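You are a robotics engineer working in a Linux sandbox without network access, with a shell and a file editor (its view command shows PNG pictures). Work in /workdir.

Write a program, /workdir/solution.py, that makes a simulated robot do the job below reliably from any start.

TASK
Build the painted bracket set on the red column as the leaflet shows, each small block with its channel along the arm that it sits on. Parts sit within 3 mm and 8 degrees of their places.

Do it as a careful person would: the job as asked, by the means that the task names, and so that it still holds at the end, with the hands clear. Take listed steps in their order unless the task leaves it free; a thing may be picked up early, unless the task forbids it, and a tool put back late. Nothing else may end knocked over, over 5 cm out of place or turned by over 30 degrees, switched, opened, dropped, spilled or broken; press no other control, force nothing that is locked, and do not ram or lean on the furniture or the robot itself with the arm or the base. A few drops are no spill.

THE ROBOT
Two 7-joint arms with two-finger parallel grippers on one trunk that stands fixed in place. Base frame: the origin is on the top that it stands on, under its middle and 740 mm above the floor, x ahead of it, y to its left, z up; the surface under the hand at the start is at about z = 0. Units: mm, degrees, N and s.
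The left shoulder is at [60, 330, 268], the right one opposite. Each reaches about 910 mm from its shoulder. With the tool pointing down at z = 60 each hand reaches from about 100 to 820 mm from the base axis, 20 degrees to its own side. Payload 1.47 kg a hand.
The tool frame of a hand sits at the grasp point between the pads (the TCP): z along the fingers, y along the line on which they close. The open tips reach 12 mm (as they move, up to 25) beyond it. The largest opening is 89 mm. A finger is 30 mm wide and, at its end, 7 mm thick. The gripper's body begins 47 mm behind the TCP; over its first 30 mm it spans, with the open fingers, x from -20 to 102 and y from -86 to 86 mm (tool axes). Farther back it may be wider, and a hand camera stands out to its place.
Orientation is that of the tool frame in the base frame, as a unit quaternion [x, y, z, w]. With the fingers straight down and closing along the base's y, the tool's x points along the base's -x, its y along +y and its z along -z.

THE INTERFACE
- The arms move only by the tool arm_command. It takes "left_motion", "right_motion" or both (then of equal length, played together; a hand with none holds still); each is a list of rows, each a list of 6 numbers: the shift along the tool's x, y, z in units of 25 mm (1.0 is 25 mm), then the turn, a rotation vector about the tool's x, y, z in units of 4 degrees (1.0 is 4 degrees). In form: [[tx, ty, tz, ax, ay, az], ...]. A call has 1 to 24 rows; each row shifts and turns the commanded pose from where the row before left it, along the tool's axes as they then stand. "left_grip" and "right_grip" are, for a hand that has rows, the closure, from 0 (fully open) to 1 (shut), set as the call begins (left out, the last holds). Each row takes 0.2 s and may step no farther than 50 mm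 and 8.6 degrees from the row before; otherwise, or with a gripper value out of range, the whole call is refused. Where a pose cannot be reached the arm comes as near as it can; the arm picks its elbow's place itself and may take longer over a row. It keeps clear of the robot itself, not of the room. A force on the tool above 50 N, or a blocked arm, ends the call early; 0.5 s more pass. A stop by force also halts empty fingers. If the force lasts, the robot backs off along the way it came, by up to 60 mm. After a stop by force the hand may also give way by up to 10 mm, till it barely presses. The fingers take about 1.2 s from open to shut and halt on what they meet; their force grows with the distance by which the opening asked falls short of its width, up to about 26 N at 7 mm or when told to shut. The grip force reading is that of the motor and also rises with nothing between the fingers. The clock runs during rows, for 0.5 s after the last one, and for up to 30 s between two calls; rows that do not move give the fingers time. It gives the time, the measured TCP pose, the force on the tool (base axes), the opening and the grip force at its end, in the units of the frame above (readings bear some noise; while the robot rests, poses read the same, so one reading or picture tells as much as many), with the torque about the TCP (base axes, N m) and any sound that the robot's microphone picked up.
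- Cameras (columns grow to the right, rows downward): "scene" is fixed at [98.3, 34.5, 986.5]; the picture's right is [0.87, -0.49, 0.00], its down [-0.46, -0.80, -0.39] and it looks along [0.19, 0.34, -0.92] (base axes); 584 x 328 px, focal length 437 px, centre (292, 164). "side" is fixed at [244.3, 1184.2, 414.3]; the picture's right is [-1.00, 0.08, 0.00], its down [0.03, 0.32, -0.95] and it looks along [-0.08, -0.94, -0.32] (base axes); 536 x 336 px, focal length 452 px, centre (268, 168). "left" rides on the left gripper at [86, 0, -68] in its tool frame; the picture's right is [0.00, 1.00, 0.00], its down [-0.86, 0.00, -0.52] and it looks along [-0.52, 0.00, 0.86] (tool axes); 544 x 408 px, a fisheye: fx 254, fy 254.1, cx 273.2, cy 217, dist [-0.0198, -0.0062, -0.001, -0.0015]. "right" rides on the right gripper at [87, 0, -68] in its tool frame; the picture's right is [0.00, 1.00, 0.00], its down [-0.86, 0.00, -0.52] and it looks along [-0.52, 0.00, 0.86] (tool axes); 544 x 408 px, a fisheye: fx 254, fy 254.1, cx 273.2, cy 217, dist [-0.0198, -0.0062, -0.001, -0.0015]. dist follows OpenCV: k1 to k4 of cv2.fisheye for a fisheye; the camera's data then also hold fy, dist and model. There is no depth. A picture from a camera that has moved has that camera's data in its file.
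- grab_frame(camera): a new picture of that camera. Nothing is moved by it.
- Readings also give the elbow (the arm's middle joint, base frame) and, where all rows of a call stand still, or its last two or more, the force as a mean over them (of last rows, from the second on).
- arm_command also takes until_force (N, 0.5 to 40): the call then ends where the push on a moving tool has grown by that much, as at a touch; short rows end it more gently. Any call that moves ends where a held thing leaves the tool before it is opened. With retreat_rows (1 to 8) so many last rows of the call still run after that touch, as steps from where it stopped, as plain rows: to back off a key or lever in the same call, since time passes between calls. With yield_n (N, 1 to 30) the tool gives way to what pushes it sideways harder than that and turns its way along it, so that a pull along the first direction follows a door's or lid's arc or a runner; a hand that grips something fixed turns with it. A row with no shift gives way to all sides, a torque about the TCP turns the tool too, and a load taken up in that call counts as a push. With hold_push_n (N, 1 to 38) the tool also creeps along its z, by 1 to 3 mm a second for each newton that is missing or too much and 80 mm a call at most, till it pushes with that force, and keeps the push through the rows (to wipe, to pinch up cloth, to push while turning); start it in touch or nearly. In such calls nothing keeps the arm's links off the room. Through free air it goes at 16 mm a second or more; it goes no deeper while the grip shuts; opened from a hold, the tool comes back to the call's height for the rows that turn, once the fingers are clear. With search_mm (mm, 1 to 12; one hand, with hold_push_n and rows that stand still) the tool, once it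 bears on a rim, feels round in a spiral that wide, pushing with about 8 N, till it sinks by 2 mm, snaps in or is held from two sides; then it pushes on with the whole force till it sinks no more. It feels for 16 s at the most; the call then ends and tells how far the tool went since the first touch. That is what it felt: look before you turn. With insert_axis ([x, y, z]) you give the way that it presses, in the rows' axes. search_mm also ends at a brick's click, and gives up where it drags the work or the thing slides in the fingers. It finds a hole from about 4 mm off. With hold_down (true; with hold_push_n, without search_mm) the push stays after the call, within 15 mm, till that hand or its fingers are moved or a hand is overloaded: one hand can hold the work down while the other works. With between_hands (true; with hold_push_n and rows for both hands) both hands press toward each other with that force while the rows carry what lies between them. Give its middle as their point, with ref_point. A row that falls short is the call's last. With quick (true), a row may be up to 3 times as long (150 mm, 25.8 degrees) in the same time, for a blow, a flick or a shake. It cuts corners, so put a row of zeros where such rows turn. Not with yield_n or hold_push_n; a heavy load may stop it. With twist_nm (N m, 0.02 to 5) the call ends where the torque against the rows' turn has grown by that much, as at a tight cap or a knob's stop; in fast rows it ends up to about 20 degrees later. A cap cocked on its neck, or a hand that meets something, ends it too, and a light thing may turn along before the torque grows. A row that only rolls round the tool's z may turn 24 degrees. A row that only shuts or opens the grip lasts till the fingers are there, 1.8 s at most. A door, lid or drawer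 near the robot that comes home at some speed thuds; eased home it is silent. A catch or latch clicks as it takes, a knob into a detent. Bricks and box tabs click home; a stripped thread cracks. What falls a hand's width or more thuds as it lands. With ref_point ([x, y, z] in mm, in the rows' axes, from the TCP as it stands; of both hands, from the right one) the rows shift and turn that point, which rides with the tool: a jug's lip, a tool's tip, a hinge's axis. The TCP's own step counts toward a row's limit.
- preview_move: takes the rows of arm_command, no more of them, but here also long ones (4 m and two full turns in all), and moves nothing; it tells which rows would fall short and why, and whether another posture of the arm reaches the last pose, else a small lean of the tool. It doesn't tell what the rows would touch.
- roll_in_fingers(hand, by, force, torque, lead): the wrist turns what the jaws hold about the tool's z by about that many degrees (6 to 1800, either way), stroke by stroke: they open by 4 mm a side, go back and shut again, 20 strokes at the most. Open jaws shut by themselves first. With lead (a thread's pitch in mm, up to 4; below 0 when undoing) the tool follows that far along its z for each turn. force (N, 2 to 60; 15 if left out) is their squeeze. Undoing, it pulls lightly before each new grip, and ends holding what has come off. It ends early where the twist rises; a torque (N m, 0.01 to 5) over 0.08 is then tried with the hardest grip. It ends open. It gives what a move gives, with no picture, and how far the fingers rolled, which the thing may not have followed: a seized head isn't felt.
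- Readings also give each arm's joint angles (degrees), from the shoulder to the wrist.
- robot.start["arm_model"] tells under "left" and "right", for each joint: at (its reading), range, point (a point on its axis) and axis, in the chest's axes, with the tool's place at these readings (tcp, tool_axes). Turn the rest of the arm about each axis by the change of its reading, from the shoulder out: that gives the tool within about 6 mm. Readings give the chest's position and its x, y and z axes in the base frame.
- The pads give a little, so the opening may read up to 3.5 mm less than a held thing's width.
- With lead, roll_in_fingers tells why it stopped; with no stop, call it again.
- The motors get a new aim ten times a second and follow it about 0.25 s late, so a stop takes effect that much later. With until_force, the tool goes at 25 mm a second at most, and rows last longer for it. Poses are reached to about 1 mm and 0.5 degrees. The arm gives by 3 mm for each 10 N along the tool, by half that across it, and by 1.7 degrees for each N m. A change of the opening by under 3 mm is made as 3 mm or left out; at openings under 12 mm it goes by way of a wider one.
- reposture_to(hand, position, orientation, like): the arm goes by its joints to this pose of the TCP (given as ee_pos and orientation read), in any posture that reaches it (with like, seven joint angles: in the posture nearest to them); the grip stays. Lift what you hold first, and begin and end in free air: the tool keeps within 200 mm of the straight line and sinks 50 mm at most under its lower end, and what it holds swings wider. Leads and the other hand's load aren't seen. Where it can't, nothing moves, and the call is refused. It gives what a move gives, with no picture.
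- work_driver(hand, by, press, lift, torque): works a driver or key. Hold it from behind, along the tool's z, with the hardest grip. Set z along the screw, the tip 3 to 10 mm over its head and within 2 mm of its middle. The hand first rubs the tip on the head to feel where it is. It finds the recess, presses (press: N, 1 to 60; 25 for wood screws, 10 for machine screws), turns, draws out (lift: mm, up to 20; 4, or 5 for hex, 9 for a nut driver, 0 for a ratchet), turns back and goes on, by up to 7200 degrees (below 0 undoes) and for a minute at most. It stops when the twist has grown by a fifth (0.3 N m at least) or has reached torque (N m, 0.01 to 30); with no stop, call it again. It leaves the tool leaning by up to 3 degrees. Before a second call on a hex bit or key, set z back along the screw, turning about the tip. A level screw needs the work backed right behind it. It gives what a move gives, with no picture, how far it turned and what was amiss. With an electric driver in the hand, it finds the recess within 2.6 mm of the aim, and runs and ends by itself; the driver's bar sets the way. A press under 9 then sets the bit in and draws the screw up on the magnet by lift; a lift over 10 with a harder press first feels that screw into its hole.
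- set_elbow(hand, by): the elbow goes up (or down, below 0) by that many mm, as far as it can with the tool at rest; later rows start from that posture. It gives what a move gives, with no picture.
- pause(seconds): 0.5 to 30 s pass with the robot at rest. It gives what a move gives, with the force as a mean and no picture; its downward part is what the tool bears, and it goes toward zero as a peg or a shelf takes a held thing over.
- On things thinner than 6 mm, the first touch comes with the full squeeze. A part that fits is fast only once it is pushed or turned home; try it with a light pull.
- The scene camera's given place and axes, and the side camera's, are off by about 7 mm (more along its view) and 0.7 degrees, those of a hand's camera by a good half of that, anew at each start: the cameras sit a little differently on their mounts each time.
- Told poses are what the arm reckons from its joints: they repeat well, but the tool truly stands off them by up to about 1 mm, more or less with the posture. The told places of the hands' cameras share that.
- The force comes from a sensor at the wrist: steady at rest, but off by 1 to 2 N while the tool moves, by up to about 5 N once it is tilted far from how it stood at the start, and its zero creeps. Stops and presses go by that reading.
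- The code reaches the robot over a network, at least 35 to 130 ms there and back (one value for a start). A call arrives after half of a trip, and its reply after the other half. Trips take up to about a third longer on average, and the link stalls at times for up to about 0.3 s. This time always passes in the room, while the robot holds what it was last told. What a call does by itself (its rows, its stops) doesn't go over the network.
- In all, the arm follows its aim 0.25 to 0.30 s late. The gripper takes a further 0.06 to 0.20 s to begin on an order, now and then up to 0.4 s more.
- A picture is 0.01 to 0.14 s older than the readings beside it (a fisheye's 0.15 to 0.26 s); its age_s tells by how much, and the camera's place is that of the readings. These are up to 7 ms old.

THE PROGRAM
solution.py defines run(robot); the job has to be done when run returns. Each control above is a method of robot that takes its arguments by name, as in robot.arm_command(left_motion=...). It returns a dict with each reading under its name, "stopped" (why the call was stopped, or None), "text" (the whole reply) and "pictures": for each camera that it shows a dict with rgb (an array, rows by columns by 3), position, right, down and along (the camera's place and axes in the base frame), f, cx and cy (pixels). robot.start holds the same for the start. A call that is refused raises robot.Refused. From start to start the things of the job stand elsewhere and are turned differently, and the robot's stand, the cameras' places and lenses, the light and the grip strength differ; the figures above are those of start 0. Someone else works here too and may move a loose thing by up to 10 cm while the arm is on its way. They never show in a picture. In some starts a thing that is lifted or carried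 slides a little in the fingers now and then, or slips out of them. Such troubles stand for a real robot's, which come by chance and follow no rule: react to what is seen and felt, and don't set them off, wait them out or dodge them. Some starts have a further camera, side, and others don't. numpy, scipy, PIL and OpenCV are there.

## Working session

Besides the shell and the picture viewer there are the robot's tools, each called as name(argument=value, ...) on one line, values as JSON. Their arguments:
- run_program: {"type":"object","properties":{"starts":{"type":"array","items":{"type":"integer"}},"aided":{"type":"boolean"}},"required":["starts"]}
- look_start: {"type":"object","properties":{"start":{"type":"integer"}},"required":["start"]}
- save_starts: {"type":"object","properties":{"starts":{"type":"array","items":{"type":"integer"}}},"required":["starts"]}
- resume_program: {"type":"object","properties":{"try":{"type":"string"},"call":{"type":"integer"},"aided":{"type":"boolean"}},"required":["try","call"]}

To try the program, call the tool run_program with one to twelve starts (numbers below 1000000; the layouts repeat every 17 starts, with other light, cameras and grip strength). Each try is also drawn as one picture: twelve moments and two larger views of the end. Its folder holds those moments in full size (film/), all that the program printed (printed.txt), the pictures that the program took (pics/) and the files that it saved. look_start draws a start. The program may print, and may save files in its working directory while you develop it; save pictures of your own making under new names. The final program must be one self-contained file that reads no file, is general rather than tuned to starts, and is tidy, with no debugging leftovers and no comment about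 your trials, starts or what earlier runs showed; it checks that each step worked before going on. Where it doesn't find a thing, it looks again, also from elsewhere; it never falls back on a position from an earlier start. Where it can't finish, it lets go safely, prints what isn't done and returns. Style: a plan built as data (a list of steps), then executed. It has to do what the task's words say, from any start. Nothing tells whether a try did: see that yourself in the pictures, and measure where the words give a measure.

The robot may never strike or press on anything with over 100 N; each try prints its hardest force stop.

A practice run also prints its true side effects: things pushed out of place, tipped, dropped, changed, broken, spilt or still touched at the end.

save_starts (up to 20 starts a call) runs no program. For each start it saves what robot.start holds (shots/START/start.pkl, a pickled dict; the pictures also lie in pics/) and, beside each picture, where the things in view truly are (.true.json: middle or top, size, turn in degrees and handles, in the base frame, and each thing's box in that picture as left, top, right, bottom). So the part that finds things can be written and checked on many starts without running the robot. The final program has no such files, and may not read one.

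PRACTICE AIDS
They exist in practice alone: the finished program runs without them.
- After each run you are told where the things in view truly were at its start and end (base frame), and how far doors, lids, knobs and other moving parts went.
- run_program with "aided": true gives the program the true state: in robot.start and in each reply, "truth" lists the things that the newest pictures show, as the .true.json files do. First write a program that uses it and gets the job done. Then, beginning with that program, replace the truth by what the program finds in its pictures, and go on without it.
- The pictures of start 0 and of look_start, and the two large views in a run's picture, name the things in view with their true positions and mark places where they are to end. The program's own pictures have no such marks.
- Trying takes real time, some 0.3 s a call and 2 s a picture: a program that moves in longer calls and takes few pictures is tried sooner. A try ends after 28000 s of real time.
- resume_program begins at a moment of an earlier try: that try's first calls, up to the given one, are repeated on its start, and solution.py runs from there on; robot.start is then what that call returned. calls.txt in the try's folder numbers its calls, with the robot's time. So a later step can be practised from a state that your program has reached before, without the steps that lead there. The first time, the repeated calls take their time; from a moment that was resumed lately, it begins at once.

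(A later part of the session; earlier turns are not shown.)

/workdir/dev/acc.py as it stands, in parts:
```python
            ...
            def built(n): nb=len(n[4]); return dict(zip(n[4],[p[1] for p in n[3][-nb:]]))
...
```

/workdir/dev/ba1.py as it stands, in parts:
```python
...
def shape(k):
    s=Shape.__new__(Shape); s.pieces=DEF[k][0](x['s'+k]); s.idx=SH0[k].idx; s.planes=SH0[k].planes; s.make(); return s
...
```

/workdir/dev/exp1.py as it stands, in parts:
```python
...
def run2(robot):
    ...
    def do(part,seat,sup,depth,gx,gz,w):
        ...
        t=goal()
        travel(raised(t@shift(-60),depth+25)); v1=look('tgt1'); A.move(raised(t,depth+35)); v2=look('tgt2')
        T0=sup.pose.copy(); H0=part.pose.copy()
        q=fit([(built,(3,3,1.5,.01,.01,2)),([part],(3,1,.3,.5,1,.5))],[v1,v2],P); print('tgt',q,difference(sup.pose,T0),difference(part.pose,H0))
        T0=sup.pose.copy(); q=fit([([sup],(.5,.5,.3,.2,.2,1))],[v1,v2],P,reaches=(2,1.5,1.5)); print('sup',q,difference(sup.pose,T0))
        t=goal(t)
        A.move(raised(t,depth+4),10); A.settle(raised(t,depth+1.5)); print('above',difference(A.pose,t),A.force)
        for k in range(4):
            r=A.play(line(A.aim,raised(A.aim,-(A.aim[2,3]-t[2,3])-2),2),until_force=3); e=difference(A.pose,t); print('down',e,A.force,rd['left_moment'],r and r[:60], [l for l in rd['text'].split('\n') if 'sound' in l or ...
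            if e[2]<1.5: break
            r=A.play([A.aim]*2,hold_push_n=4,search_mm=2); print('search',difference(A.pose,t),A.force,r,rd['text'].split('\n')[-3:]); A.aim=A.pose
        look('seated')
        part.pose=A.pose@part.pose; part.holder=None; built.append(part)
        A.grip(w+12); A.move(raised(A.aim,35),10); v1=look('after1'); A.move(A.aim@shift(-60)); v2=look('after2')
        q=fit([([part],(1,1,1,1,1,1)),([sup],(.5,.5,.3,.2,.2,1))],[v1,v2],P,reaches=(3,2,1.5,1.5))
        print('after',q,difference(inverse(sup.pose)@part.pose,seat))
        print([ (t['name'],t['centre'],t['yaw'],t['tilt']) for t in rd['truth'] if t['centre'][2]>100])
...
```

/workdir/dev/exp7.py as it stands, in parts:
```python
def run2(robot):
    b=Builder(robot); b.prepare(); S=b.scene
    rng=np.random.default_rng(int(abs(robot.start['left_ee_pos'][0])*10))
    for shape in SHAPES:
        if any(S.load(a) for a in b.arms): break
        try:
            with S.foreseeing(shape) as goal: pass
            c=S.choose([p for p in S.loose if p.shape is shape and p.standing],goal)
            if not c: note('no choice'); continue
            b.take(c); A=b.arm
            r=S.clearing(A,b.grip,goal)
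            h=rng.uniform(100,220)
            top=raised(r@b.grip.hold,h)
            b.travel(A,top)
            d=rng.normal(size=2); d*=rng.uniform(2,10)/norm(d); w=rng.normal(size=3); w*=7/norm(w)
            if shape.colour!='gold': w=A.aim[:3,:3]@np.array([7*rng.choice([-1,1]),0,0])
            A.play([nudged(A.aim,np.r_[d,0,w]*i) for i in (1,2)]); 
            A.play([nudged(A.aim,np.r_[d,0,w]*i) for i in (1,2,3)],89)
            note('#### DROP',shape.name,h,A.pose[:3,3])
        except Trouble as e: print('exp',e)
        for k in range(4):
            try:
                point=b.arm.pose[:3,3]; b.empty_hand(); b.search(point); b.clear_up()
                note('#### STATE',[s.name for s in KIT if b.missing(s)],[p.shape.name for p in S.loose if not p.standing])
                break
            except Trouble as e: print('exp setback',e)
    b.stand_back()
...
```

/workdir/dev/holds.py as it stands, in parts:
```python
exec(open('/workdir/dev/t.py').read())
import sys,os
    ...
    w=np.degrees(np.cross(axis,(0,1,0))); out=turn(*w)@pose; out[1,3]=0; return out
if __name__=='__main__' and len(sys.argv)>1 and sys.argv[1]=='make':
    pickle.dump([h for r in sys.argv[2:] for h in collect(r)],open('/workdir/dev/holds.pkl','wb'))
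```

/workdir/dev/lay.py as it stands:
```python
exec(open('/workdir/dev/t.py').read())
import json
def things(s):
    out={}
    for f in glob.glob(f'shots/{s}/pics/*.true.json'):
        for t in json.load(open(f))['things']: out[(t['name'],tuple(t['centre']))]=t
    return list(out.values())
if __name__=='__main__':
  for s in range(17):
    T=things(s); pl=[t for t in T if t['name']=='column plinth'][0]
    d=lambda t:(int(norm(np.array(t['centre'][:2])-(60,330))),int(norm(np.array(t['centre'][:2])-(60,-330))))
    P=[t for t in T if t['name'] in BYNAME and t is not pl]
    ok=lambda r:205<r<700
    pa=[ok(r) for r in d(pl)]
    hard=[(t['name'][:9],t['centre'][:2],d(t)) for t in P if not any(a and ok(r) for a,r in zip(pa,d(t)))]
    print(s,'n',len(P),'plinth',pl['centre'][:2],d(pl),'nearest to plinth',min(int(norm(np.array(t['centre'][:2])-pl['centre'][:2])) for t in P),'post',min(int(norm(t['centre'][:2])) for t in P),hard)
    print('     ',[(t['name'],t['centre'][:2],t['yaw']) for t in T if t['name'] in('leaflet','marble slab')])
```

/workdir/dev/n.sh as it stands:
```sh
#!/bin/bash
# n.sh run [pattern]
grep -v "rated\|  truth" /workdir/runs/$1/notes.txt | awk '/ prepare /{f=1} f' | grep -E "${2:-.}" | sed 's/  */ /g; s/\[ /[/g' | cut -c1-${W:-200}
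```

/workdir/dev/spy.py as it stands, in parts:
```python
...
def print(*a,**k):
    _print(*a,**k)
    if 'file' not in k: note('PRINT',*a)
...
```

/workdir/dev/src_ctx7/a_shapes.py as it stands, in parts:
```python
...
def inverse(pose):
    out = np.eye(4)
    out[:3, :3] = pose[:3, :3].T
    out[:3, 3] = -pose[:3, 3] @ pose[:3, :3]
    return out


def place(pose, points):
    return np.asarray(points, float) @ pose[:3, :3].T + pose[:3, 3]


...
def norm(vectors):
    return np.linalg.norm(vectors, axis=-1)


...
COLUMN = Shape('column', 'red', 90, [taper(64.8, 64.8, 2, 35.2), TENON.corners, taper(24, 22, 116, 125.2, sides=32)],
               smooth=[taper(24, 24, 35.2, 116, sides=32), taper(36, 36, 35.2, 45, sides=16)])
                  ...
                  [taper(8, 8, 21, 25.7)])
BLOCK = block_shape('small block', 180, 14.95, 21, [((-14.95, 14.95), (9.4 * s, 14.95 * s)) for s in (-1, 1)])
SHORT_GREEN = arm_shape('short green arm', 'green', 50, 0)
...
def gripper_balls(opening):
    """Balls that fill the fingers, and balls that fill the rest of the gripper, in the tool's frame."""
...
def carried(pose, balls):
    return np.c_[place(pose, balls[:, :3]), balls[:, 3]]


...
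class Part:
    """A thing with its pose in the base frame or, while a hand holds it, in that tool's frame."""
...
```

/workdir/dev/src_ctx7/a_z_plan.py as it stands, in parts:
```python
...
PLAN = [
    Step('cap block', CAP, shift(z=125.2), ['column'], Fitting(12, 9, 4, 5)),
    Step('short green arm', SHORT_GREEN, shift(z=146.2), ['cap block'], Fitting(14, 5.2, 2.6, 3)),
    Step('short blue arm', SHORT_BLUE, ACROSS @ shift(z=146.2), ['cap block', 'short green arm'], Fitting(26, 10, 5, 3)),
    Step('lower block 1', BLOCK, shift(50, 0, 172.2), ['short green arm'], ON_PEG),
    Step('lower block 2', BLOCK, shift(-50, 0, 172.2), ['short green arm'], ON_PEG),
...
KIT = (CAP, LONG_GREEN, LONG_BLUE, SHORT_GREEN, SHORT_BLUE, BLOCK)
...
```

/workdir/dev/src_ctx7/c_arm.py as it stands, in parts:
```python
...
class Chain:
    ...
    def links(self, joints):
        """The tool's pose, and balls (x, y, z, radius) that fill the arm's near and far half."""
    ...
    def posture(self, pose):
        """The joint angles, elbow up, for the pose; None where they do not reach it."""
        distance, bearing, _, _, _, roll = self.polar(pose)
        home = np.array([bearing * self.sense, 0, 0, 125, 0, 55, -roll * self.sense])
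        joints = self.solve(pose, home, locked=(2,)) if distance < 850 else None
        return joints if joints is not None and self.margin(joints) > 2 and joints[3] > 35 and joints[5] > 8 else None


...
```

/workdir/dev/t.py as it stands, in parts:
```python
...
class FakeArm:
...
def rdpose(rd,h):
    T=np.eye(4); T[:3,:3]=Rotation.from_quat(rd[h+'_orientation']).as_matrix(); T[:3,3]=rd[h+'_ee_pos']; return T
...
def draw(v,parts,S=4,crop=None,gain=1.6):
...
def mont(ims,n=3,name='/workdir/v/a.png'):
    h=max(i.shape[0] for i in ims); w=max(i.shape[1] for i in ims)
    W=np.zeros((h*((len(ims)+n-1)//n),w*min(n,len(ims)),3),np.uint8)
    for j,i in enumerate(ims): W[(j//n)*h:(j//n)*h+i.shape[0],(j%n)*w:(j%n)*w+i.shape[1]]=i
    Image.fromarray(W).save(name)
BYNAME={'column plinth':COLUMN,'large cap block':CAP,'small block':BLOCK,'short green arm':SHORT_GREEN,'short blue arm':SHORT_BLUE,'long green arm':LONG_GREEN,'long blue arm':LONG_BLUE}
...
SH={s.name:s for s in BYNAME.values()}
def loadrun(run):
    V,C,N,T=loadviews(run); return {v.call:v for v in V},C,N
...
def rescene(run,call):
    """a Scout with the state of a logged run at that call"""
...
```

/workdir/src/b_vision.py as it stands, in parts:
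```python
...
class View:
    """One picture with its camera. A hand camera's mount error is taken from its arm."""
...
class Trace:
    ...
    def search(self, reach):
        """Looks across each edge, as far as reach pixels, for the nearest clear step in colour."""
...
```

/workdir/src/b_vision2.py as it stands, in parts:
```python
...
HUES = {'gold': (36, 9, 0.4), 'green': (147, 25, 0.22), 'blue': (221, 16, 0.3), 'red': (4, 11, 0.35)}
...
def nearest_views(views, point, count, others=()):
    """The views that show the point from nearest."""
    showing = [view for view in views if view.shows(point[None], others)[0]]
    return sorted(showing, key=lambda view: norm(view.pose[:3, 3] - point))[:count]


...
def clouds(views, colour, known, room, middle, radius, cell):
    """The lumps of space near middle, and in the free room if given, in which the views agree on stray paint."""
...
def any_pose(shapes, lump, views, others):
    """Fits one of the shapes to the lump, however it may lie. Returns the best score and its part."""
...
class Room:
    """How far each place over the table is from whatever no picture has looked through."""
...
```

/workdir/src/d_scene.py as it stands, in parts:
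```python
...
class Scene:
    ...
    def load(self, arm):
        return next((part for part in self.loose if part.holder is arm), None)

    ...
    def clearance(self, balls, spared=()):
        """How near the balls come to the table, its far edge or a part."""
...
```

```bash
cd /workdir && cat > dev/cases.py <<'EOF'
# collects logged searches into /tmp/cases/*.pkl
exec(open('/workdir/dev/t.py').read())
import os, re
os.makedirs('/tmp/cases',exist_ok=True)
for d in sorted(glob.glob('/workdir/runs/02[4-9]_*')+glob.glob('/workdir/runs/03*_*')):
    run=os.path.basename(d)
    if not os.path.exists(d+'/notes.txt') or ' lump ' not in open(d+'/notes.txt').read() or glob.glob(f'/tmp/cases/{run}_*'): continue
    V,C,N=loadrun(run); p=[n for n in N if n[1]=='prepare'][0][0]
    B,S,V,C,N=rescene(run,p); seen=[]; start=p; prev=p; got=False
    for n in N:
        c=n[0]-1
        if c<=p: continue
        if n[1] in ('PRINT','gripped'): start=c; got=False
        if n[1]=='lump' and not got:
            got=True
            T=[t for k in range(start+1,c+1) for t in (C[k][2].get('truth') or []) if t['name'] in BYNAME and C[k][0]=='grab_frame']
            P=[(a,b) for a,b,h in n[3]]; U=[]
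            for t in T[::-1]:
                sh=BYNAME[t['name']]
                if not any(a==sh.name and norm(place(b,sh.middle)-t['centre'])<8 for a,b in P) and not any(u[0]==sh.name and norm(u[1]-t['centre'])<30 for u in U): U.append((sh.name,np.array(t['centre']),t['tilt']))
            key=[tuple(np.round(u[1]/10)) for u in U]
            if key in seen: continue
            seen.append(key)
            vs=[(k,v.data,v.arm.name,v.tool,v.rd[v.arm.name+'_grip_width']) for k,v in V.items() if start<k<=c and v.arm]
            pickle.dump(dict(parts=P,mounts=n[2],views=vs,truth=U,depth=S.room.depth,col=[place(b,COLUMN.middle) for a,b in P if a=='column'][0]),open(f'/tmp/cases/{run}_{c}.pkl','wb'))
            print(run,c,len(vs),[(u[0],u[1].tolist(),u[2]) for u in U],flush=True)
EOF
cat > dev/evfind.py <<'EOF'
# evfind.py k n [filter]: runs the finder on the collected cases
exec(open('/workdir/dev/t.py').read())
import sys, os, time
def case(f):
    d=pickle.load(open(f,'rb')); AR={n:FakeArm(n) for n in ('left','right')}; V=[]
    for a,m in zip(AR.values(),d['mounts']): a.mount=m
    for k,pic,name,tool,op in d['views']:
        a=AR[name]; a.pose=tool; a.opening=op; V.append(View(pic,a))
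    room=Room(); room.depth=d['depth']
    return V,[Part(SH[a],b) for a,b in d['parts']],room,d['col'],d['truth']
if __name__=='__main__':
  k,n=int(sys.argv[1]),int(sys.argv[2]); fs=[f for f in sorted(glob.glob('/tmp/cases/*.pkl')) if len(sys.argv)<4 or __import__('re').search(sys.argv[3],f)]
  for f in fs[k::n]:
    V,P,room,col,T=case(f); miss=lambda sh: sum(s.shape is sh for s in PLAN)-sum(p.shape is sh for p in P)>0; out=[]; t0=time.time()
    for colour in HUES:
        shapes=[s for s in KIT if s.colour==colour and miss(s)]
        if not shapes: continue
        early=clouds(V[:-3],colour,P,room,col,600,6.0); lumps=clouds(V,colour,P,room,col,600,6.0)
        for name,c,tilt in T:
            if SH[name] in shapes:
                e=min([norm(l.middle-c) for l in early]+[999]); lump=min(lumps,key=lambda l:norm(l.middle-c)) if lumps else None
                if lump is None or norm(lump.middle-c)>120: out.append(f'{name[:11]} z{c[2]:.0f} t{tilt} early {e:.0f}/{len(early)} NOLUMP'); continue
                close=nearest_views(V,lump.middle,6); finer=clouds(close,colour,P,room,lump.middle,130,4.0)
                lump=min([o for o in finer if norm(o.middle-lump.middle)<45] or [lump],key=lambda o:norm(o.middle-lump.middle))
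                s=f'{name[:11]} z{c[2]:.0f} t{tilt} early {e:.0f}/{len(early)} fine {norm(lump.middle-c):.0f}'
                if os.environ.get('FIT'):
                    sc,p=any_pose(shapes,lump,close,P); s+=f' fit {sc:.2f} err {norm(p.middle-c) if p else -1:.0f}'
                out.append(s)
    print(os.path.basename(f)[:-4].replace('_start','/'),' | '.join(out),f'{time.time()-t0:.0f}s',flush=True)
EOF
OMP_NUM_THREADS=1 timeout 560 python3 dev/cases.py | wc -l
```

```text
86
```

```bash
cd /workdir && (OMP_NUM_THREADS=1 python3 dev/evfind.py 0 2 > /tmp/f0.txt 2>&1 & OMP_NUM_THREADS=1 python3 dev/evfind.py 1 2 > /tmp/f1.txt 2>&1; wait); sort /tmp/f0.txt /tmp/f1.txt > /tmp/base.txt; sed 's/small block/blk/g' /tmp/base.txt | cut -c1-150
```

```text
024/68_399 blk z11 t0 early 3/3 fine 4 7s
024/71_257 short green z9 t90 early 5/1 fine 4 7s
024/72_651 blk z11 t0 early 10/1 fine 1 7s
024/74_402 blk z11 t0 early 3/1 fine 1 7s
024/75_427 blk z11 t0 early 5/2 fine 3 7s
024/75_639 long green  z9 t90 early 9/1 fine 5 7s
024/78_851 blk z11 t180 early 5/2 fine 2 7s
024/78_911 blk z11 t0 early 3/2 fine 3 5s
024/79_279 short blue  z9 t90 early 5/1 fine 5 6s
024/79_466 blk z11 t0 early 3/2 fine 1 6s
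024/79_784 long green  z23 t0 early 3/1 fine 3 6s
025/101_829 blk z11 t0 early 3/5 fine 2 6s
025/81_732 blk z11 t0 early 1/1 fine 1 7s
025/82_561 long green  z9 t90 early 999/0 fine 8 2s
025/88_234 short green z17 t0 early 4/1 fine 6 4s
026/102_1016  7s
026/102_1076 blk z11 t0 early 2/3 fine 2 5s
026/102_376 blk z11 t0 early 3/3 fine 7 7s
026/102_785 blk z15 t63 early 5/2 fine 2 7s
026/102_845 blk z11 t0 early 4/1 fine 1 4s
026/103_1210 blk z183 t0 early 3/2 fine 5 | blk z183 t0 early 99/2 fine 5 5s
026/103_467 blk z11 t180 early 7/3 fine 2 7s
026/103_527 blk z11 t0 early 4/1 fine 2 4s
026/103_647 blk z15 t63 early 5/2 fine 2 7s
026/103_814 blk z183 t0 early 25/5 fine 26 | blk z184 t7 early 54/5 fine 53 | long green  z205 t7 early 6/2 fine 15 14s
026/104_1171 blk z15 t63 early 3/1 fine 4 7s
026/104_1291 blk z11 t0 early 3/1 fine 2 7s
026/104_279 short green z9 t90 early 6/1 fine 7 7s
026/104_616 blk z15 t63 early 6/1 fine 1 7s
026/105_1036 blk z222 t0 early 3/2 fine 10 7s
026/105_381 blk z11 t180 early 5/3 fine 2 7s
026/105_453 blk z11 t0 early 3/2 fine 2 4s
026/105_589 blk z11 t180 early 2/2 fine 2 7s
026/105_649 blk z11 t0 early 3/1 fine 3 4s
026/106_1029 blk z11 t0 early 4/1 fine 3 5s
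026/106_1223 blk z11 t0 early 27/1 fine 3 7s
026/106_597 blk z11 t0 early 4/3 fine 3 | long blue a z9 t90 early 11/2 fine 6 13s
026/106_959  6s
026/107_513 blk z11 t0 early 4/1 fine 1 7s
026/107_645 blk z183 t0 early 450/3 NOLUMP | blk z183 t0 early 441/3 NOLUMP | long green  z198 t63 early 53/3 fine 62 14s
026/107_984 blk z183 t0 early 2/1 fine 3 | blk z183 t0 early 100/1 fine 3 | long green  z9 t90 early 249/3 fine 12 | long green  z348 t40 early 199/3 
026/108_1099 blk z11 t0 early 9/2 fine 2 7s
026/108_475 blk z11 t0 early 2/3 fine 1 7s
026/108_678 blk z15 t63 early 2/2 fine 2 | long green  z9 t90 early 5/2 fine 7 | long blue a z23 t0 early 10/1 fine 13 20s
026/109_1064 blk z11 t180 early 1/2 fine 6 7s
026/109_1225 blk z11 t0 early 4/2 fine 3 7s
026/109_207 cap block z18 t0 early 3/1 fine 6 5s
026/109_348 short green z9 t90 early 7/1 fine 6 6s
026/109_919 blk z11 t0 early 5/3 fine 2 6s
027/103_318 blk z11 t0 early 4/2 fine 3 | short blue  z9 t90 early 5/1 fine 3 12s
027/107_206 cap block z18 t0 early 6/1 fine 7 7s
027/107_582 blk z15 t90 early 21/1 fine 6 17s
027/108_1076 blk z15 t63 early 5/2 fine 7 7s
027/108_1291 blk z11 t0 early 3/2 fine 1 4s
027/108_740 blk z15 t90 early 1/2 fine 2 7s
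027/108_800 blk z11 t0 early 4/1 fine 2 4s
027/108_937 blk z11 t0 early 3/2 fine 2 6s
027/110_1000 blk z221 t0 early 10/2 fine 10 4s
027/110_431 blk z183 t0 early 9/3 fine 6 4s
027/110_663 blk z11 t0 early 4/4 fine 3 4s
027/111_499 blk z11 t0 early 9/3 fine 3 4s
027/111_837 long blue a z228 t8 early 76/1 fine 90 4s
027/112_1165 blk z11 t0 early 2/5 fine 2 | blk z11 t0 early 10/5 fine 5 | blk z15 t90 early 5/5 fine 4 | cap block z37 t180 early 19/5 fine 12 | short
027/112_1485 cap block z18 t180 early 8/2 fine 1 3s
027/112_1583 short green z17 t180 early 5/1 fine 6 | short blue  z17 t180 early 2/1 fine 34 8s
027/112_1673 cap block z18 t180 early 5/2 fine 5 4s
027/112_1727 cap block z28 t90 early 14/1 fine 5 2s
027/112_1847 cap block z18 t0 early 9/2 fine 7 3s
027/112_1912 blk z11 t0 early 4/2 fine 1 3s
027/112_2056 short green z29 t165 early 55/2 fine 56 | short green z139 t131 early 118/2 fine 107 | short blue  z16 t162 early 158/1 NOLUMP | short bl
027/112_2183 short green z17 t180 early 232/2 fine 40 | short green z140 t131 early 194/2 NOLUMP 4s
027/112_2267 short green z9 t90 early 5/1 fine 6 3s
027/112_2446 short blue  z9 t90 early 5/1 fine 3 4s
027/112_449 blk z15 t63 early 7/2 fine 1 4s
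027/112_633 blk z11 t0 early 3/2 fine 1 4s
027/112_807 blk z183 t0 early 29/2 fine 34 4s
027/113_1046 blk z11 t180 early 3/2 fine 2 4s
027/113_1164 blk z11 t0 early 4/4 fine 3 3s
027/113_236 short green z9 t90 early 6/1 fine 4 4s
027/113_582 blk z11 t0 early 4/2 fine 3 4s
027/113_753 long green  z9 t90 early 8/1 fine 3 4s
027/114_1189 long blue a z90 t62 early 83/1 fine 87 15s
027/114_243 short green z17 t0 early 5/1 fine 5 3s
027/114_379 short blue  z9 t90 early 5/1 fine 5 4s
027/114_624 blk z11 t0 early 3/1 fine 2 4s
027/114_777 blk z11 t0 early 4/1 fine 3 4s
```

```bash
cd /workdir && W=210 dev/n.sh 027_start112 | awk '/DROP lower block 4/{f=1} f' | grep -v "confirm\|notice" | head -48
```

```text
[732 t1040] #### DROP lower block 4 [-22.63 0.91 68.2 ]
[732 t1040] PRINT drop lower block 4 [-23. 1. 68.]
[732 t1040] PRINT Setback at the lower block 4: injected drop
[783 t1108] column 0.84 [0.98 0.2 -0.45 -0.03 -0.02 0.08]
[783 t1108] after lower block 3 0.85 0.85 1.00 [-0.74 0.52 -0.21 0.07 -0.28 -0.06] to column [0.64 -0.64 0.11 -0.13 0.27 -0.07]
[783 t1108] after lower block 2 0.88 0.88 1.00 [-0.85 0.12 0.75 0.08 0.01 -0.08] to column [0.15 0.83 0.75 0.01 -0.18 -0.08]
[783 t1108] after lower block 1 0.86 0.86 1.00 [-0.66 0.54 0.75 0.31 -0.43 -0.52] to column [0.53 0.31 0.75 -0.46 -0.33 -0.52]
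[807 t1142] lump gold [318.15 -6.53 158.63] 222.00 0.01 [small block [317.7 -8.15 154.99] 109.24 136.72 False]
[807 t1142] true near small block [302.00 -6.00 183.00] -168.00 0
[825 t1180] lump gold [243.18 -603.95 14.83] 54.00 0.09 [small block [244.36 -608.35 17.93] 96.38 -1.68 False]
[825 t1180] true near small block [320.00 -340.00 11.00] -93.00 0
[921 t1317] lump gold [307.74 -5.35 183.85] 216.00 0.81 [small block [301.55 -6.65 182.44] 0.22 171.88 False]
[921 t1317] true near small block [302.00 -6.00 183.00] -168.00 0
[921 t1317] ===== rescue small block left 6.00 [301.55 -6.65 182.44] 0.22 0.00 [414.52 -54.35 206.31 -0.21 0.08 -24.1 ]
[940 t1355] gripped 29.90 [0.24 0.25 0.05 0.01 -0.02 -0.1 ]
[999 t1433] column 0.84 [0.02 -0.11 -0.3 -0.04 0.05 0.11]
[999 t1433] after lower block 3 0.86 0.86 1.00 [-0.55 0.56 0.35 0.02 0.01 -0.11] to column [0.43 -0.65 0.62 -0.15 0.04 -0.11]
[999 t1433] after lower block 2 0.88 0.88 1.00 [-0.9 0.02 0.96 0.18 0.16 -0.12] to column [0.06 0.91 0.96 0.08 -0.33 -0.12]
[999 t1433] after lower block 1 0.85 0.85 1.00 [-0.4 0.48 1. 0.5 -0.13 -0.65] to column [0.42 0.08 1.01 -0.26 -0.59 -0.65]
[999 t1433] ===== lower block 4 left 0.00 True [409.66 -55.9 -0.51] [520.94 -47.82 27.46 -0. 0. -42.06]
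[1007 t1448] text arm_command [heard: thud, thud]
[1012 t1454] gripped 29.90 [-0.15 0.24 -0.73 -0.04 0.16 0.1 ]
[1023 t1467] hold 0.70 0.70 steady [-0.68 0.17 0.01 0.05 0.01 0. ]
[1023 t1467] true held [-0.23 0.03 0.75] tilt 0 mine 0.13
[1023 t1467] column 0.10 [-0.24 -0.36 0.74 0.02 0. 0.53]
[1041 t1491] column 0.16 [-0.85 -0.84 -0.96 -0. 0.01 0.24]
[1041 t1491] column 0.17 [0.02 -0.47 -0.42 0. -0.01 0.1 ]
[1050 t1501] hold 0.90 0.90 steady [-0.25 -0.12 0.04 0.02 -0.01 -0.04]
[1050 t1501] true held [0.44 -0.41 0.31] tilt 0 mine 0.27
[1050 t1501] column 0.16 [-0.01 0.04 0.19 0.01 -0.01 0.18]
[1068 t1524] column 0.18 [0.32 -0.31 0.15 0.01 0. -0.01]
[1068 t1524] column 0.17 [0.25 -0.13 0.06 0.01 0. -0.01]
[1077 t1534] hold 0.91 0.91 steady [-0.44 0.09 0.04 0.02 -0.04 -0.04]
[1077 t1534] true held [0.66 -0.52 0.56] tilt 0 mine 0.16
[1077 t1534] column 0.14 [0.07 0. 0.27 0.02 0.01 0.17]
[1095 t1557] column 0.18 [0.28 -0.11 -0.14 0. 0.01 0.07]
[1095 t1557] column 0.17 [0.21 -0.19 -0.1 0. 0. 0.1 ]
[1095 t1557] PRINT Setback at the lower block 4: the lower block 4 cannot be lined up with its place
[1142 t1620] column 0.18 [0.28 -0.36 -0.15 0.01 0.01 0.07]
[1142 t1620] column 0.19 [0.34 -0.37 -0.46 0.01 -0. 0.09]
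[1142 t1620] after lower block 3 0.10 0.10 0.00 [-1.33 0.42 0.02 0.04 -0.3 0.02] to column [1.22 -0.66 0.45 -0.09 0.15 0.02]
[1142 t1620] after lower block 2 0.03 0.03 0.00 [-0.76 -0.61 1.11 0.35 0.07 -0.04] to column [-0.58 0.86 1.11 0.14 -0.46 -0.04]
[1142 t1620] after lower block 1 0.05 0.05 0.00 [-0.71 0.57 0.73 0.5 -0.43 -0.5 ] to column [0.57 0.33 0.73 -0.37 -0.51 -0.5 ]
[1142 t1620] after short blue arm 0.10 0.10 0.00 [0.39 0.84 0.61 -0.23 0.11 0.11] to column [-0.61 -0.74 0.61 0.1 -0.29 0.11]
[1142 t1620] after short green arm 0.11 0.11 0.0390625 [0.42 -0.74 -0.27 0.08 -0.16 -0.28] to column [-0.82 -0.34 -0.27 -0.03 -0.15 -0.28]
[1142 t1620] after cap block 0.11 0.11 0.07936508 [0.15 0.36 0.14 -0.18 0. -0. ] to column [0.33 -0.21 0.14 0.18 0.07 -0. ]
[1165 t1669] lump gold [287.57 -200.09 37.31] 69.00 0.71 [cap block [287.25 -200.46 36.31] 178.27 17.63 False]
[1165 t1669] true near large cap block [288.00 -200.00 37.00] 77.00 180
```

```bash
cd /workdir && cat dev/calls.py; python3 dev/calls.py 027_start112 996 1010 | cut -c1-230; cat > /tmp/p4.py <<'EOF'
exec(open('/workdir/dev/t.py').read())
V,C,N=loadrun('027_start112')
for i in range(996,1010):
    r=C[i][2]
    if 'left_joint angles' in r: print(i,C[i][0],r['left_joint angles'],r['right_joint angles'],r.get('left_elbow'),r.get('right_elbow'), C[i][1].get('like') and np.round(C[i][1]['like']))
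EOF
OMP_NUM_THREADS=1 python3 /tmp/p4.py
```

```text
import sys; exec(open('/workdir/dev/t.py').read())
run=sys.argv[1]; a,b=int(sys.argv[2]),int(sys.argv[3]); C,N=pickle.load(open(f'/workdir/runs/{run}/log.pkl','rb')); last=None
for i in range(a,b+1):
    n,k,r=C[i]; h=k.get('hand') or k.get('camera') or ('left' if 'left_motion' in k else 'right')
    if n=='grab_frame':
        T=[(t['name'][:7],t['centre'],t['yaw'],t['tilt']) for t in r.get('truth',[]) if t['name'] in BYNAME and t['centre'][2]>(float(sys.argv[4]) if len(sys.argv)>4 else 200)]
        print(i,'PIC',h,T); continue
    if 'refused' in r: print(i,n,r); continue
    P=rdpose(r,h); print(i,n[:4],h[0],len(k.get(h+'_motion',[])),k.get(h+'_grip',''),'t%.1f'%r['clock'],P[:3,3].round(1),'yaw%.0f lean%.0f'%(yaw_of(P@turn(x=180)),180-lean_of(P)),'w',r[h+'_grip_width'],'F',r[h+'_force'],(r['stopped'] or '')[:60])
996 repo l 0  t1431.5 [278.3 -16.9 310.2] yaw52 lean0 w 39.6 F [0.0, 1.1, 0.8] 
997 arm_ l 1  t1432.4 [278.3 -16.9 310.2] yaw52 lean0 w 39.6 F [0.1, 1.1, 0.9] 
998 arm_ l 1  t1433.2 [278.3 -16.9 310.2] yaw52 lean0 w 39.6 F [0.1, 1.3, 0.8] 
999 PIC left []
1000 arm_ l 1 0.4382022471910112 t1436.8 [278.3 -16.9 310.2] yaw52 lean0 w 50.4 F [0.1, 1.2, 0.8] 
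1001 arm_ l 1  t1437.7 [278.3 -16.9 310.2] yaw52 lean0 w 50.4 F [0.3, 1.2, 0.8] 
1002 repo l 0  t1440.9 [342.5 -12.5 309.7] yaw-19 lean0 w 50.4 F [0.3, 1.2, 0.8] 
1003 repo l 0  t1443.3 [409.7   3.8 310. ] yaw-90 lean0 w 50.4 F [0.2, 0.9, 0.5] 
1004 arm_ l 10  t1445.9 [412.1   6.1  71.7] yaw-90 lean1 w 49.2 F [6.6, 2.5, 0.2] 
1005 arm_ l 1  t1446.8 [412.5   6.5  70.9] yaw-90 lean1 w 49.2 F [6.3, 2.2, 0.1] 
1006 PIC left []
1007 arm_ l 3  t1448.1 [409.8 -55.3  66.4] yaw-90 lean0 w 50.4 F [-0.1, 0.3, 0.7] 
1008 arm_ l 1  t1449.0 [409.5 -55.7  66.7] yaw-90 lean0 w 50.4 F [0.1, 1.1, 0.8] 
1009 PIC left []
1010 arm_ l 1  t1450.0 [409.4 -55.5  58.4] yaw-90 lean0 w 50.4 F [0.5, 1.1, 0.9] 
996 reposture_to [53.8, -13.6, 3.6, 117.6, 0.8, 75.9, 109.3] [-82.3, -28.7, -2.1, 123.9, -0.8, 84.7, 0.9] [47.0, 342.2, 564.9] [45.0, -236.1, 550.2] [ 58. -13.   0. 118.  -0.  76. 110.]
997 arm_command [53.9, -13.6, 3.5, 117.6, 0.8, 75.9, 109.2] [-82.3, -28.7, -2.1, 123.9, -0.8, 84.7, 0.9] [47.0, 342.2, 564.9] [45.0, -236.1, 550.2] None
998 arm_command [53.9, -13.6, 3.5, 117.6, 0.8, 75.9, 109.2] [-82.3, -28.7, -2.1, 123.9, -0.8, 84.7, 0.9] [47.0, 342.2, 564.9] [45.0, -236.1, 550.2] None
1000 arm_command [53.9, -13.6, 3.5, 117.6, 0.8, 75.9, 109.2] [-82.3, -28.7, -2.1, 123.9, -0.8, 84.7, 0.9] [47.0, 342.2, 564.9] [45.0, -236.1, 550.2] None
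1001 arm_command [53.9, -13.6, 3.5, 117.6, 0.8, 75.9, 109.2] [-82.3, -28.7, -2.1, 123.9, -0.8, 84.7, 0.9] [47.0, 342.2, 564.9] [45.0, -236.1, 550.2] None
1002 reposture_to [54.5, -6.8, -3.8, 110.9, -0.5, 76.0, 31.9] [-82.3, -28.7, -2.1, 123.9, -0.8, 84.7, 0.9] [73.1, 317.9, 565.2] [45.0, -236.1, 550.2] [ 50.  -7.   0. 111.  -0.  76.  32.]
1003 reposture_to [51.2, -0.1, -8.2, 103.4, 0.0, 76.9, -46.7] [-82.3, -28.7, -2.1, 123.9, -0.8, 84.7, 1.0] [97.9, 294.0, 561.2] [45.0, -236.1, 550.2] [ 43.  -0.   0. 104.  -0.  77. -47.]
1004 arm_command [47.8, 15.6, -5.5, 125.5, 3.5, 39.6, -50.0] [-82.3, -28.7, -2.1, 123.9, -0.8, 84.7, 0.9] [150.1, 238.1, 536.1] [45.0, -236.1, 550.2] None
1005 arm_command [48.0, 15.5, -5.6, 125.7, 3.1, 39.2, -49.6] [-82.3, -28.7, -2.1, 123.8, -0.8, 84.7, 0.9] [150.1, 238.1, 536.1] [45.0, -236.1, 550.2] None
1007 arm_command [53.4, 22.6, -5.9, 116.0, 3.6, 41.8, -44.6] [-82.3, -28.7, -2.1, 123.9, -0.9, 84.7, 1.0] [160.1, 204.0, 518.9] [45.0, -236.1, 550.2] None
1008 arm_command [53.4, 22.5, -5.9, 116.2, 3.5, 41.6, -44.6] [-82.3, -28.7, -2.1, 123.9, -0.8, 84.7, 1.0] [159.9, 204.9, 519.2] [45.0, -236.1, 550.2] None
```

```bash
cd /workdir && cat > /tmp/p5.py <<'EOF'
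exec(open('/workdir/dev/t.py').read())
B,S,V,C,N=rescene('027_start112',999)
A=B.arms[0]
for i in (1003,1004,1005,1007):
    r=C[i][2]; tool,near,far=A.chain.links(r['left_joint angles']); print(i,tool[:3,3],r['left_ee_pos'],r['left_force'],r['left_moment'],r['text'][-200:].replace('\n','|') if i==1007 else '')
T=rdpose(C[1004][2],'left'); print(T)
for z in (250,200,170,150,130,110,90,71):
    P=T.copy(); P[:3,3]=(409.7,3.8,z); f,b=(carried(P,x) for x in gripper_balls(50)); j=A.chain.posture(P); t,near,far=A.chain.links(j)
    print(z,[round(S.clearance(x),1) for x in (f,b,far)])
for n,p in S.built.items(): 
    q=place(inverse(T)@p.pose,p.shape.corners); k=np.abs(q[:,1]).argmin(); print(n,p.middle,q[k])
print([(t['name'][:9],t['centre'],t['tilt']) for t in C[1006][2]['truth']])
mont([draw(V[c],list(S.built.values()),S=1,gain=1.3) for c in (999,1006,1009)],3)
EOF
OMP_NUM_THREADS=1 python3 /tmp/p5.py
```

```text
1003 [409.83   3.9  310.4 ] [409.7, 3.8, 310.0] [0.2, 0.9, 0.5] [-0.18, 0.02, -0.02] 
1004 [411.86   6.39  70.84] [412.1, 6.1, 71.7] [6.6, 2.5, 0.2] [-0.28, 0.36, -0.08] 
1005 [412.16   6.1   70.98] [412.5, 6.5, 70.9] [6.3, 2.2, 0.1] [-0.24, 0.3, -0.07] 
1007 [409.54 -55.61  66.09] [409.8, -55.3, 66.4] [-0.1, 0.3, 0.7] [-0.1, -0.01, -0.02] 5.0, -236.1, 550.2]|left joints allow a turn about the tool's z of: [170.0, -250.0]|chest position: [-0.0, 0.1, 267.8]|chest axes: [[1.0, 0.0, 0.0], [0.0, 1.0, 0.0], [0.0, 0.0, 1.0]]|heard: thud, thud
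[[  0.    -1.    -0.02 412.1 ]
 [ -1.    -0.    -0.     6.1 ]
 [  0.     0.02  -1.    71.7 ]
 [  0.     0.     0.     1.  ]]
250 [np.float64(226.9), np.float64(249.6), np.float64(269.3)]
200 [np.float64(176.9), np.float64(224.7), np.float64(269.3)]
170 [np.float64(146.9), np.float64(194.7), np.float64(269.3)]
150 [np.float64(75.2), np.float64(174.7), np.float64(257.8)]
130 [np.float64(58.5), np.float64(154.7), np.float64(237.8)]
110 [np.float64(53.3), np.float64(6.9), np.float64(217.8)]
90 [np.float64(34.4), np.float64(46.0), np.float64(197.7)]
71 [np.float64(32.3), np.float64(44.8), np.float64(178.6)]
column [277.78 -16.9   68.88] [74.64 57.92 71.56]
cap block [277.99 -16.87 142.43] [ 45.23 102.69 -65.44]
short green arm [278.05 -17.03 161.83] [ 84.55 115.4  -88.75]
short blue arm [277.75 -16.88 162.48] [ 20.75  71.24 -90.42]
lower block 1 [268.17  32.85 182.59] [ -14.52  128.25 -106.93]
lower block 2 [285.93 -65.92 182.77] [  84.18  110.69 -106.88]
lower block 3 [227.75 -25.29 182.02] [  43.37  168.73 -105.5 ]
[('column pl', [270.0, -17.0, 69.0], 0), ('large cap', [284.0, -14.0, 152.0], 48), ('short gre', [300.0, -11.0, 167.0], 52), ('short blu', [305.0, -10.0, 168.0], 62), ('small blo', [278.0, -284.0, 11.0], 0), ('small blo', [340.0, -15.0, 140.0], 110), ('small blo', [410.0, -56.0, 11.0], 0), ('small blo', [326.0, -57.0, 178.0], 52), ('long gree', [191.0, 154.0, 23.0], 0), ('long blue', [358.0, 184.0, 23.0], 0), ('small blo', [320.0, -340.0, 11.0], 0), ('small blo', [484.0, -133.0, 11.0], 0), ('small blo', [306.0, 41.0, 179.0], 52), ('small blo', [468.0, -207.0, 11.0], 0), ('leaflet', [626.0, -23.0, 133.0], 0), ('carved br', [244.0, -545.0, 46.0], 0)]
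```

View /workdir/v/a.png

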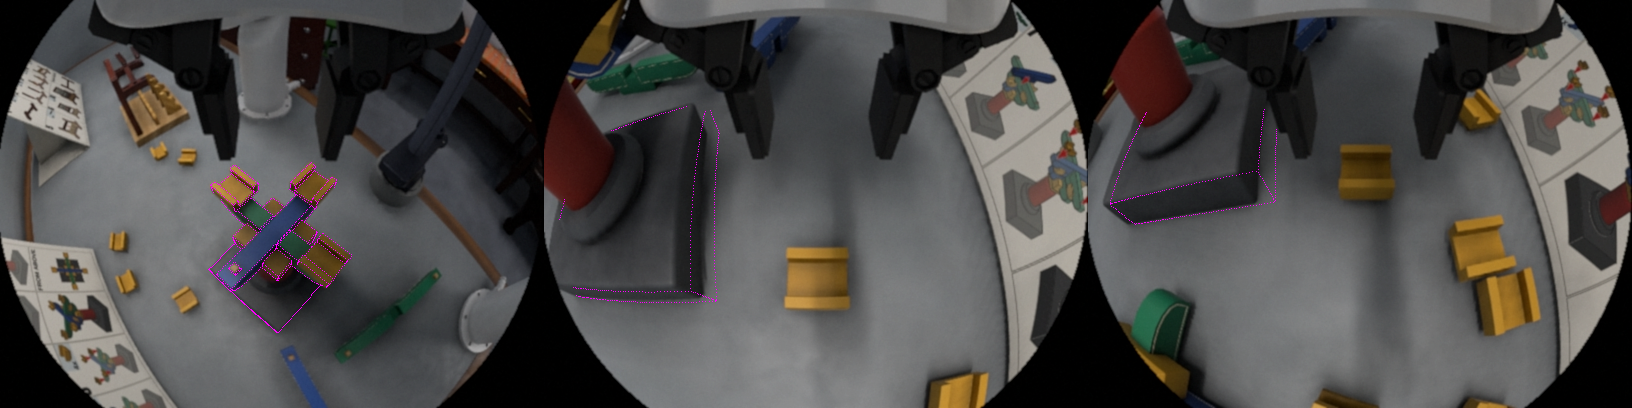

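```bash
cd /workdir && cat dev/plan.py; (OMP_NUM_THREADS=1 python3 dev/plan.py 0 > /tmp/pl0_old.txt 2>&1 & OMP_NUM_THREADS=1 python3 dev/plan.py 1 > /tmp/pl1_old.txt 2>&1; wait); cat /tmp/pl0_old.txt /tmp/pl1_old.txt | cut -c1-220
```

```text
exec(open('/workdir/dev/lay.py').read().split("if __name__")[0])
import time,sys,os
os.chdir('/workdir')
def setup(s):
    st=pickle.load(open(f'shots/{s}/start.pkl','rb')); rd=dict(st)
    arms=[Arm(None,n,rd) for n in ('left','right')]; S=Scene(arms); P=truthparts(things(s))
    S.room.depth=S.room.depth*0+500.
    col=[p for p in P if p.shape is COLUMN][0]; S.built['column']=col; S.loose=[p for p in P if p is not col]
    col.pose=nearest(alike(COLUMN,col.pose),shift(*col.pose[:3,3])@ACROSS)
    S.outline=ConvexHull(np.vstack([place(p.pose,p.shape.corners)[:,:2] for p in P]+[a.chain.shoulder[:2] for a in arms]))
    for a in arms: a.aim=a.rest
    return S,arms,col
def simulate(S,col,steps,quiet=4):
    out=[]
    for step in steps:
        for part in [p for p in S.loose if not hasattr(p,'mv')]:
            with S.foreseeing(part.shape) as goal: later=S.choose([part],goal)
            part.mv=1
            if True:
                c=S.choose([part],goal,later.cost-5.5 if later else math.inf)
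                if c:
                    A=c.arm; S.other(A).aim=S.other(A).rest; g=part.pose@c.grip.hold; S.route(A,backed(g,40),c.grip.width+20); A.aim=backed(g,45); part.mv=1
                    part.pose=inverse(c.grip.hold); part.holder=A
                    with S.foreseeing(part.shape):
                        to=S.clearing(A,c.grip,goal)
                    S.route(A,raised(backed(to@c.grip.hold,30),15),c.grip.width,part)
                    part.pose=to; part.holder=None; A.aim=backed(to@c.grip.hold,45); out.append(f'ASIDE({part.shape.name[:7]} {A.name[0]}{c.cost:.1f} {later and round(later.cost)} {to[:2,3].round()})')
        goal=col.pose@step.place
        for k in range(5):
            c=S.choose(sorted([p for p in S.loose if p.shape is step.shape],key=lambda p:norm(p.middle[:2]-col.middle[:2])),goal)
            if not c: out.append(step.name+':NONE'); return out
            A=c.arm; S.other(A).aim=S.other(A).rest; g=c.part.pose@c.grip.hold; txt=f'{step.name[:7]}{step.name[-2:]}:{A.name[0]}{c.cost:.1f}'; loud=c.cost>quiet
            try:
                v=S.route(A,backed(g,40),c.grip.width+20); A.aim=backed(g,45)
                c.part.pose=inverse(c.grip.hold); c.part.holder=A
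                if c.direct: to=S.best_hold(A,alike(step.shape,goal),c.grip)[1]
                else: to=S.clearing(A,c.grip,goal); txt+='R'
                v=S.route(A,raised(to@c.grip.hold,60),c.grip.width,c.part)
            except Trouble as e: txt+=' '+str(e)+str((c.part.holder is not None,g[:3,3].round(),A.chain.polar(g).round(),A.chain.polar(A.aim).round())); to=goal; loud=True
            if loud: out.append(txt)
            c.part.pose=to; c.part.holder=None; A.aim=backed(to@c.grip.hold,45)
            if c.direct: S.loose.remove(c.part); S.built[step.name]=c.part; break
    return out
if __name__=='__main__':
  for s in range(int(sys.argv[1]),17,2):
    S,arms,col=setup(s); t0=time.time(); out=simulate(S,col,PLAN); print(s,round(time.time()-t0),' '.join(out),flush=True)
0 6 ASIDE(small b l4.6 None [335. 595.])
2 7 long grrm:l5.6
4 5 
6 5 
8 5 
10 6 lower b 3:r4.1
12 5 upper b 1:r5.7
14 6 long grrm:l7.6
16 6 lower b 4:l5.8 upper b 2:l5.6
1 6 lower b 3:l5.8 upper b 2:l6.0
3 6 
5 6 long grrm:l5.6
7 6 ASIDE(small b l7.0 None [170. 670.]) lower b 4:l4.4 upper b 2:l5.6
9 5 
11 7 lower b 2:l7.2 lower b 4:l4.5 upper b 2:l4.5
13 6 upper b 3:l4.3
15 6 lower b 3:l6.6
```

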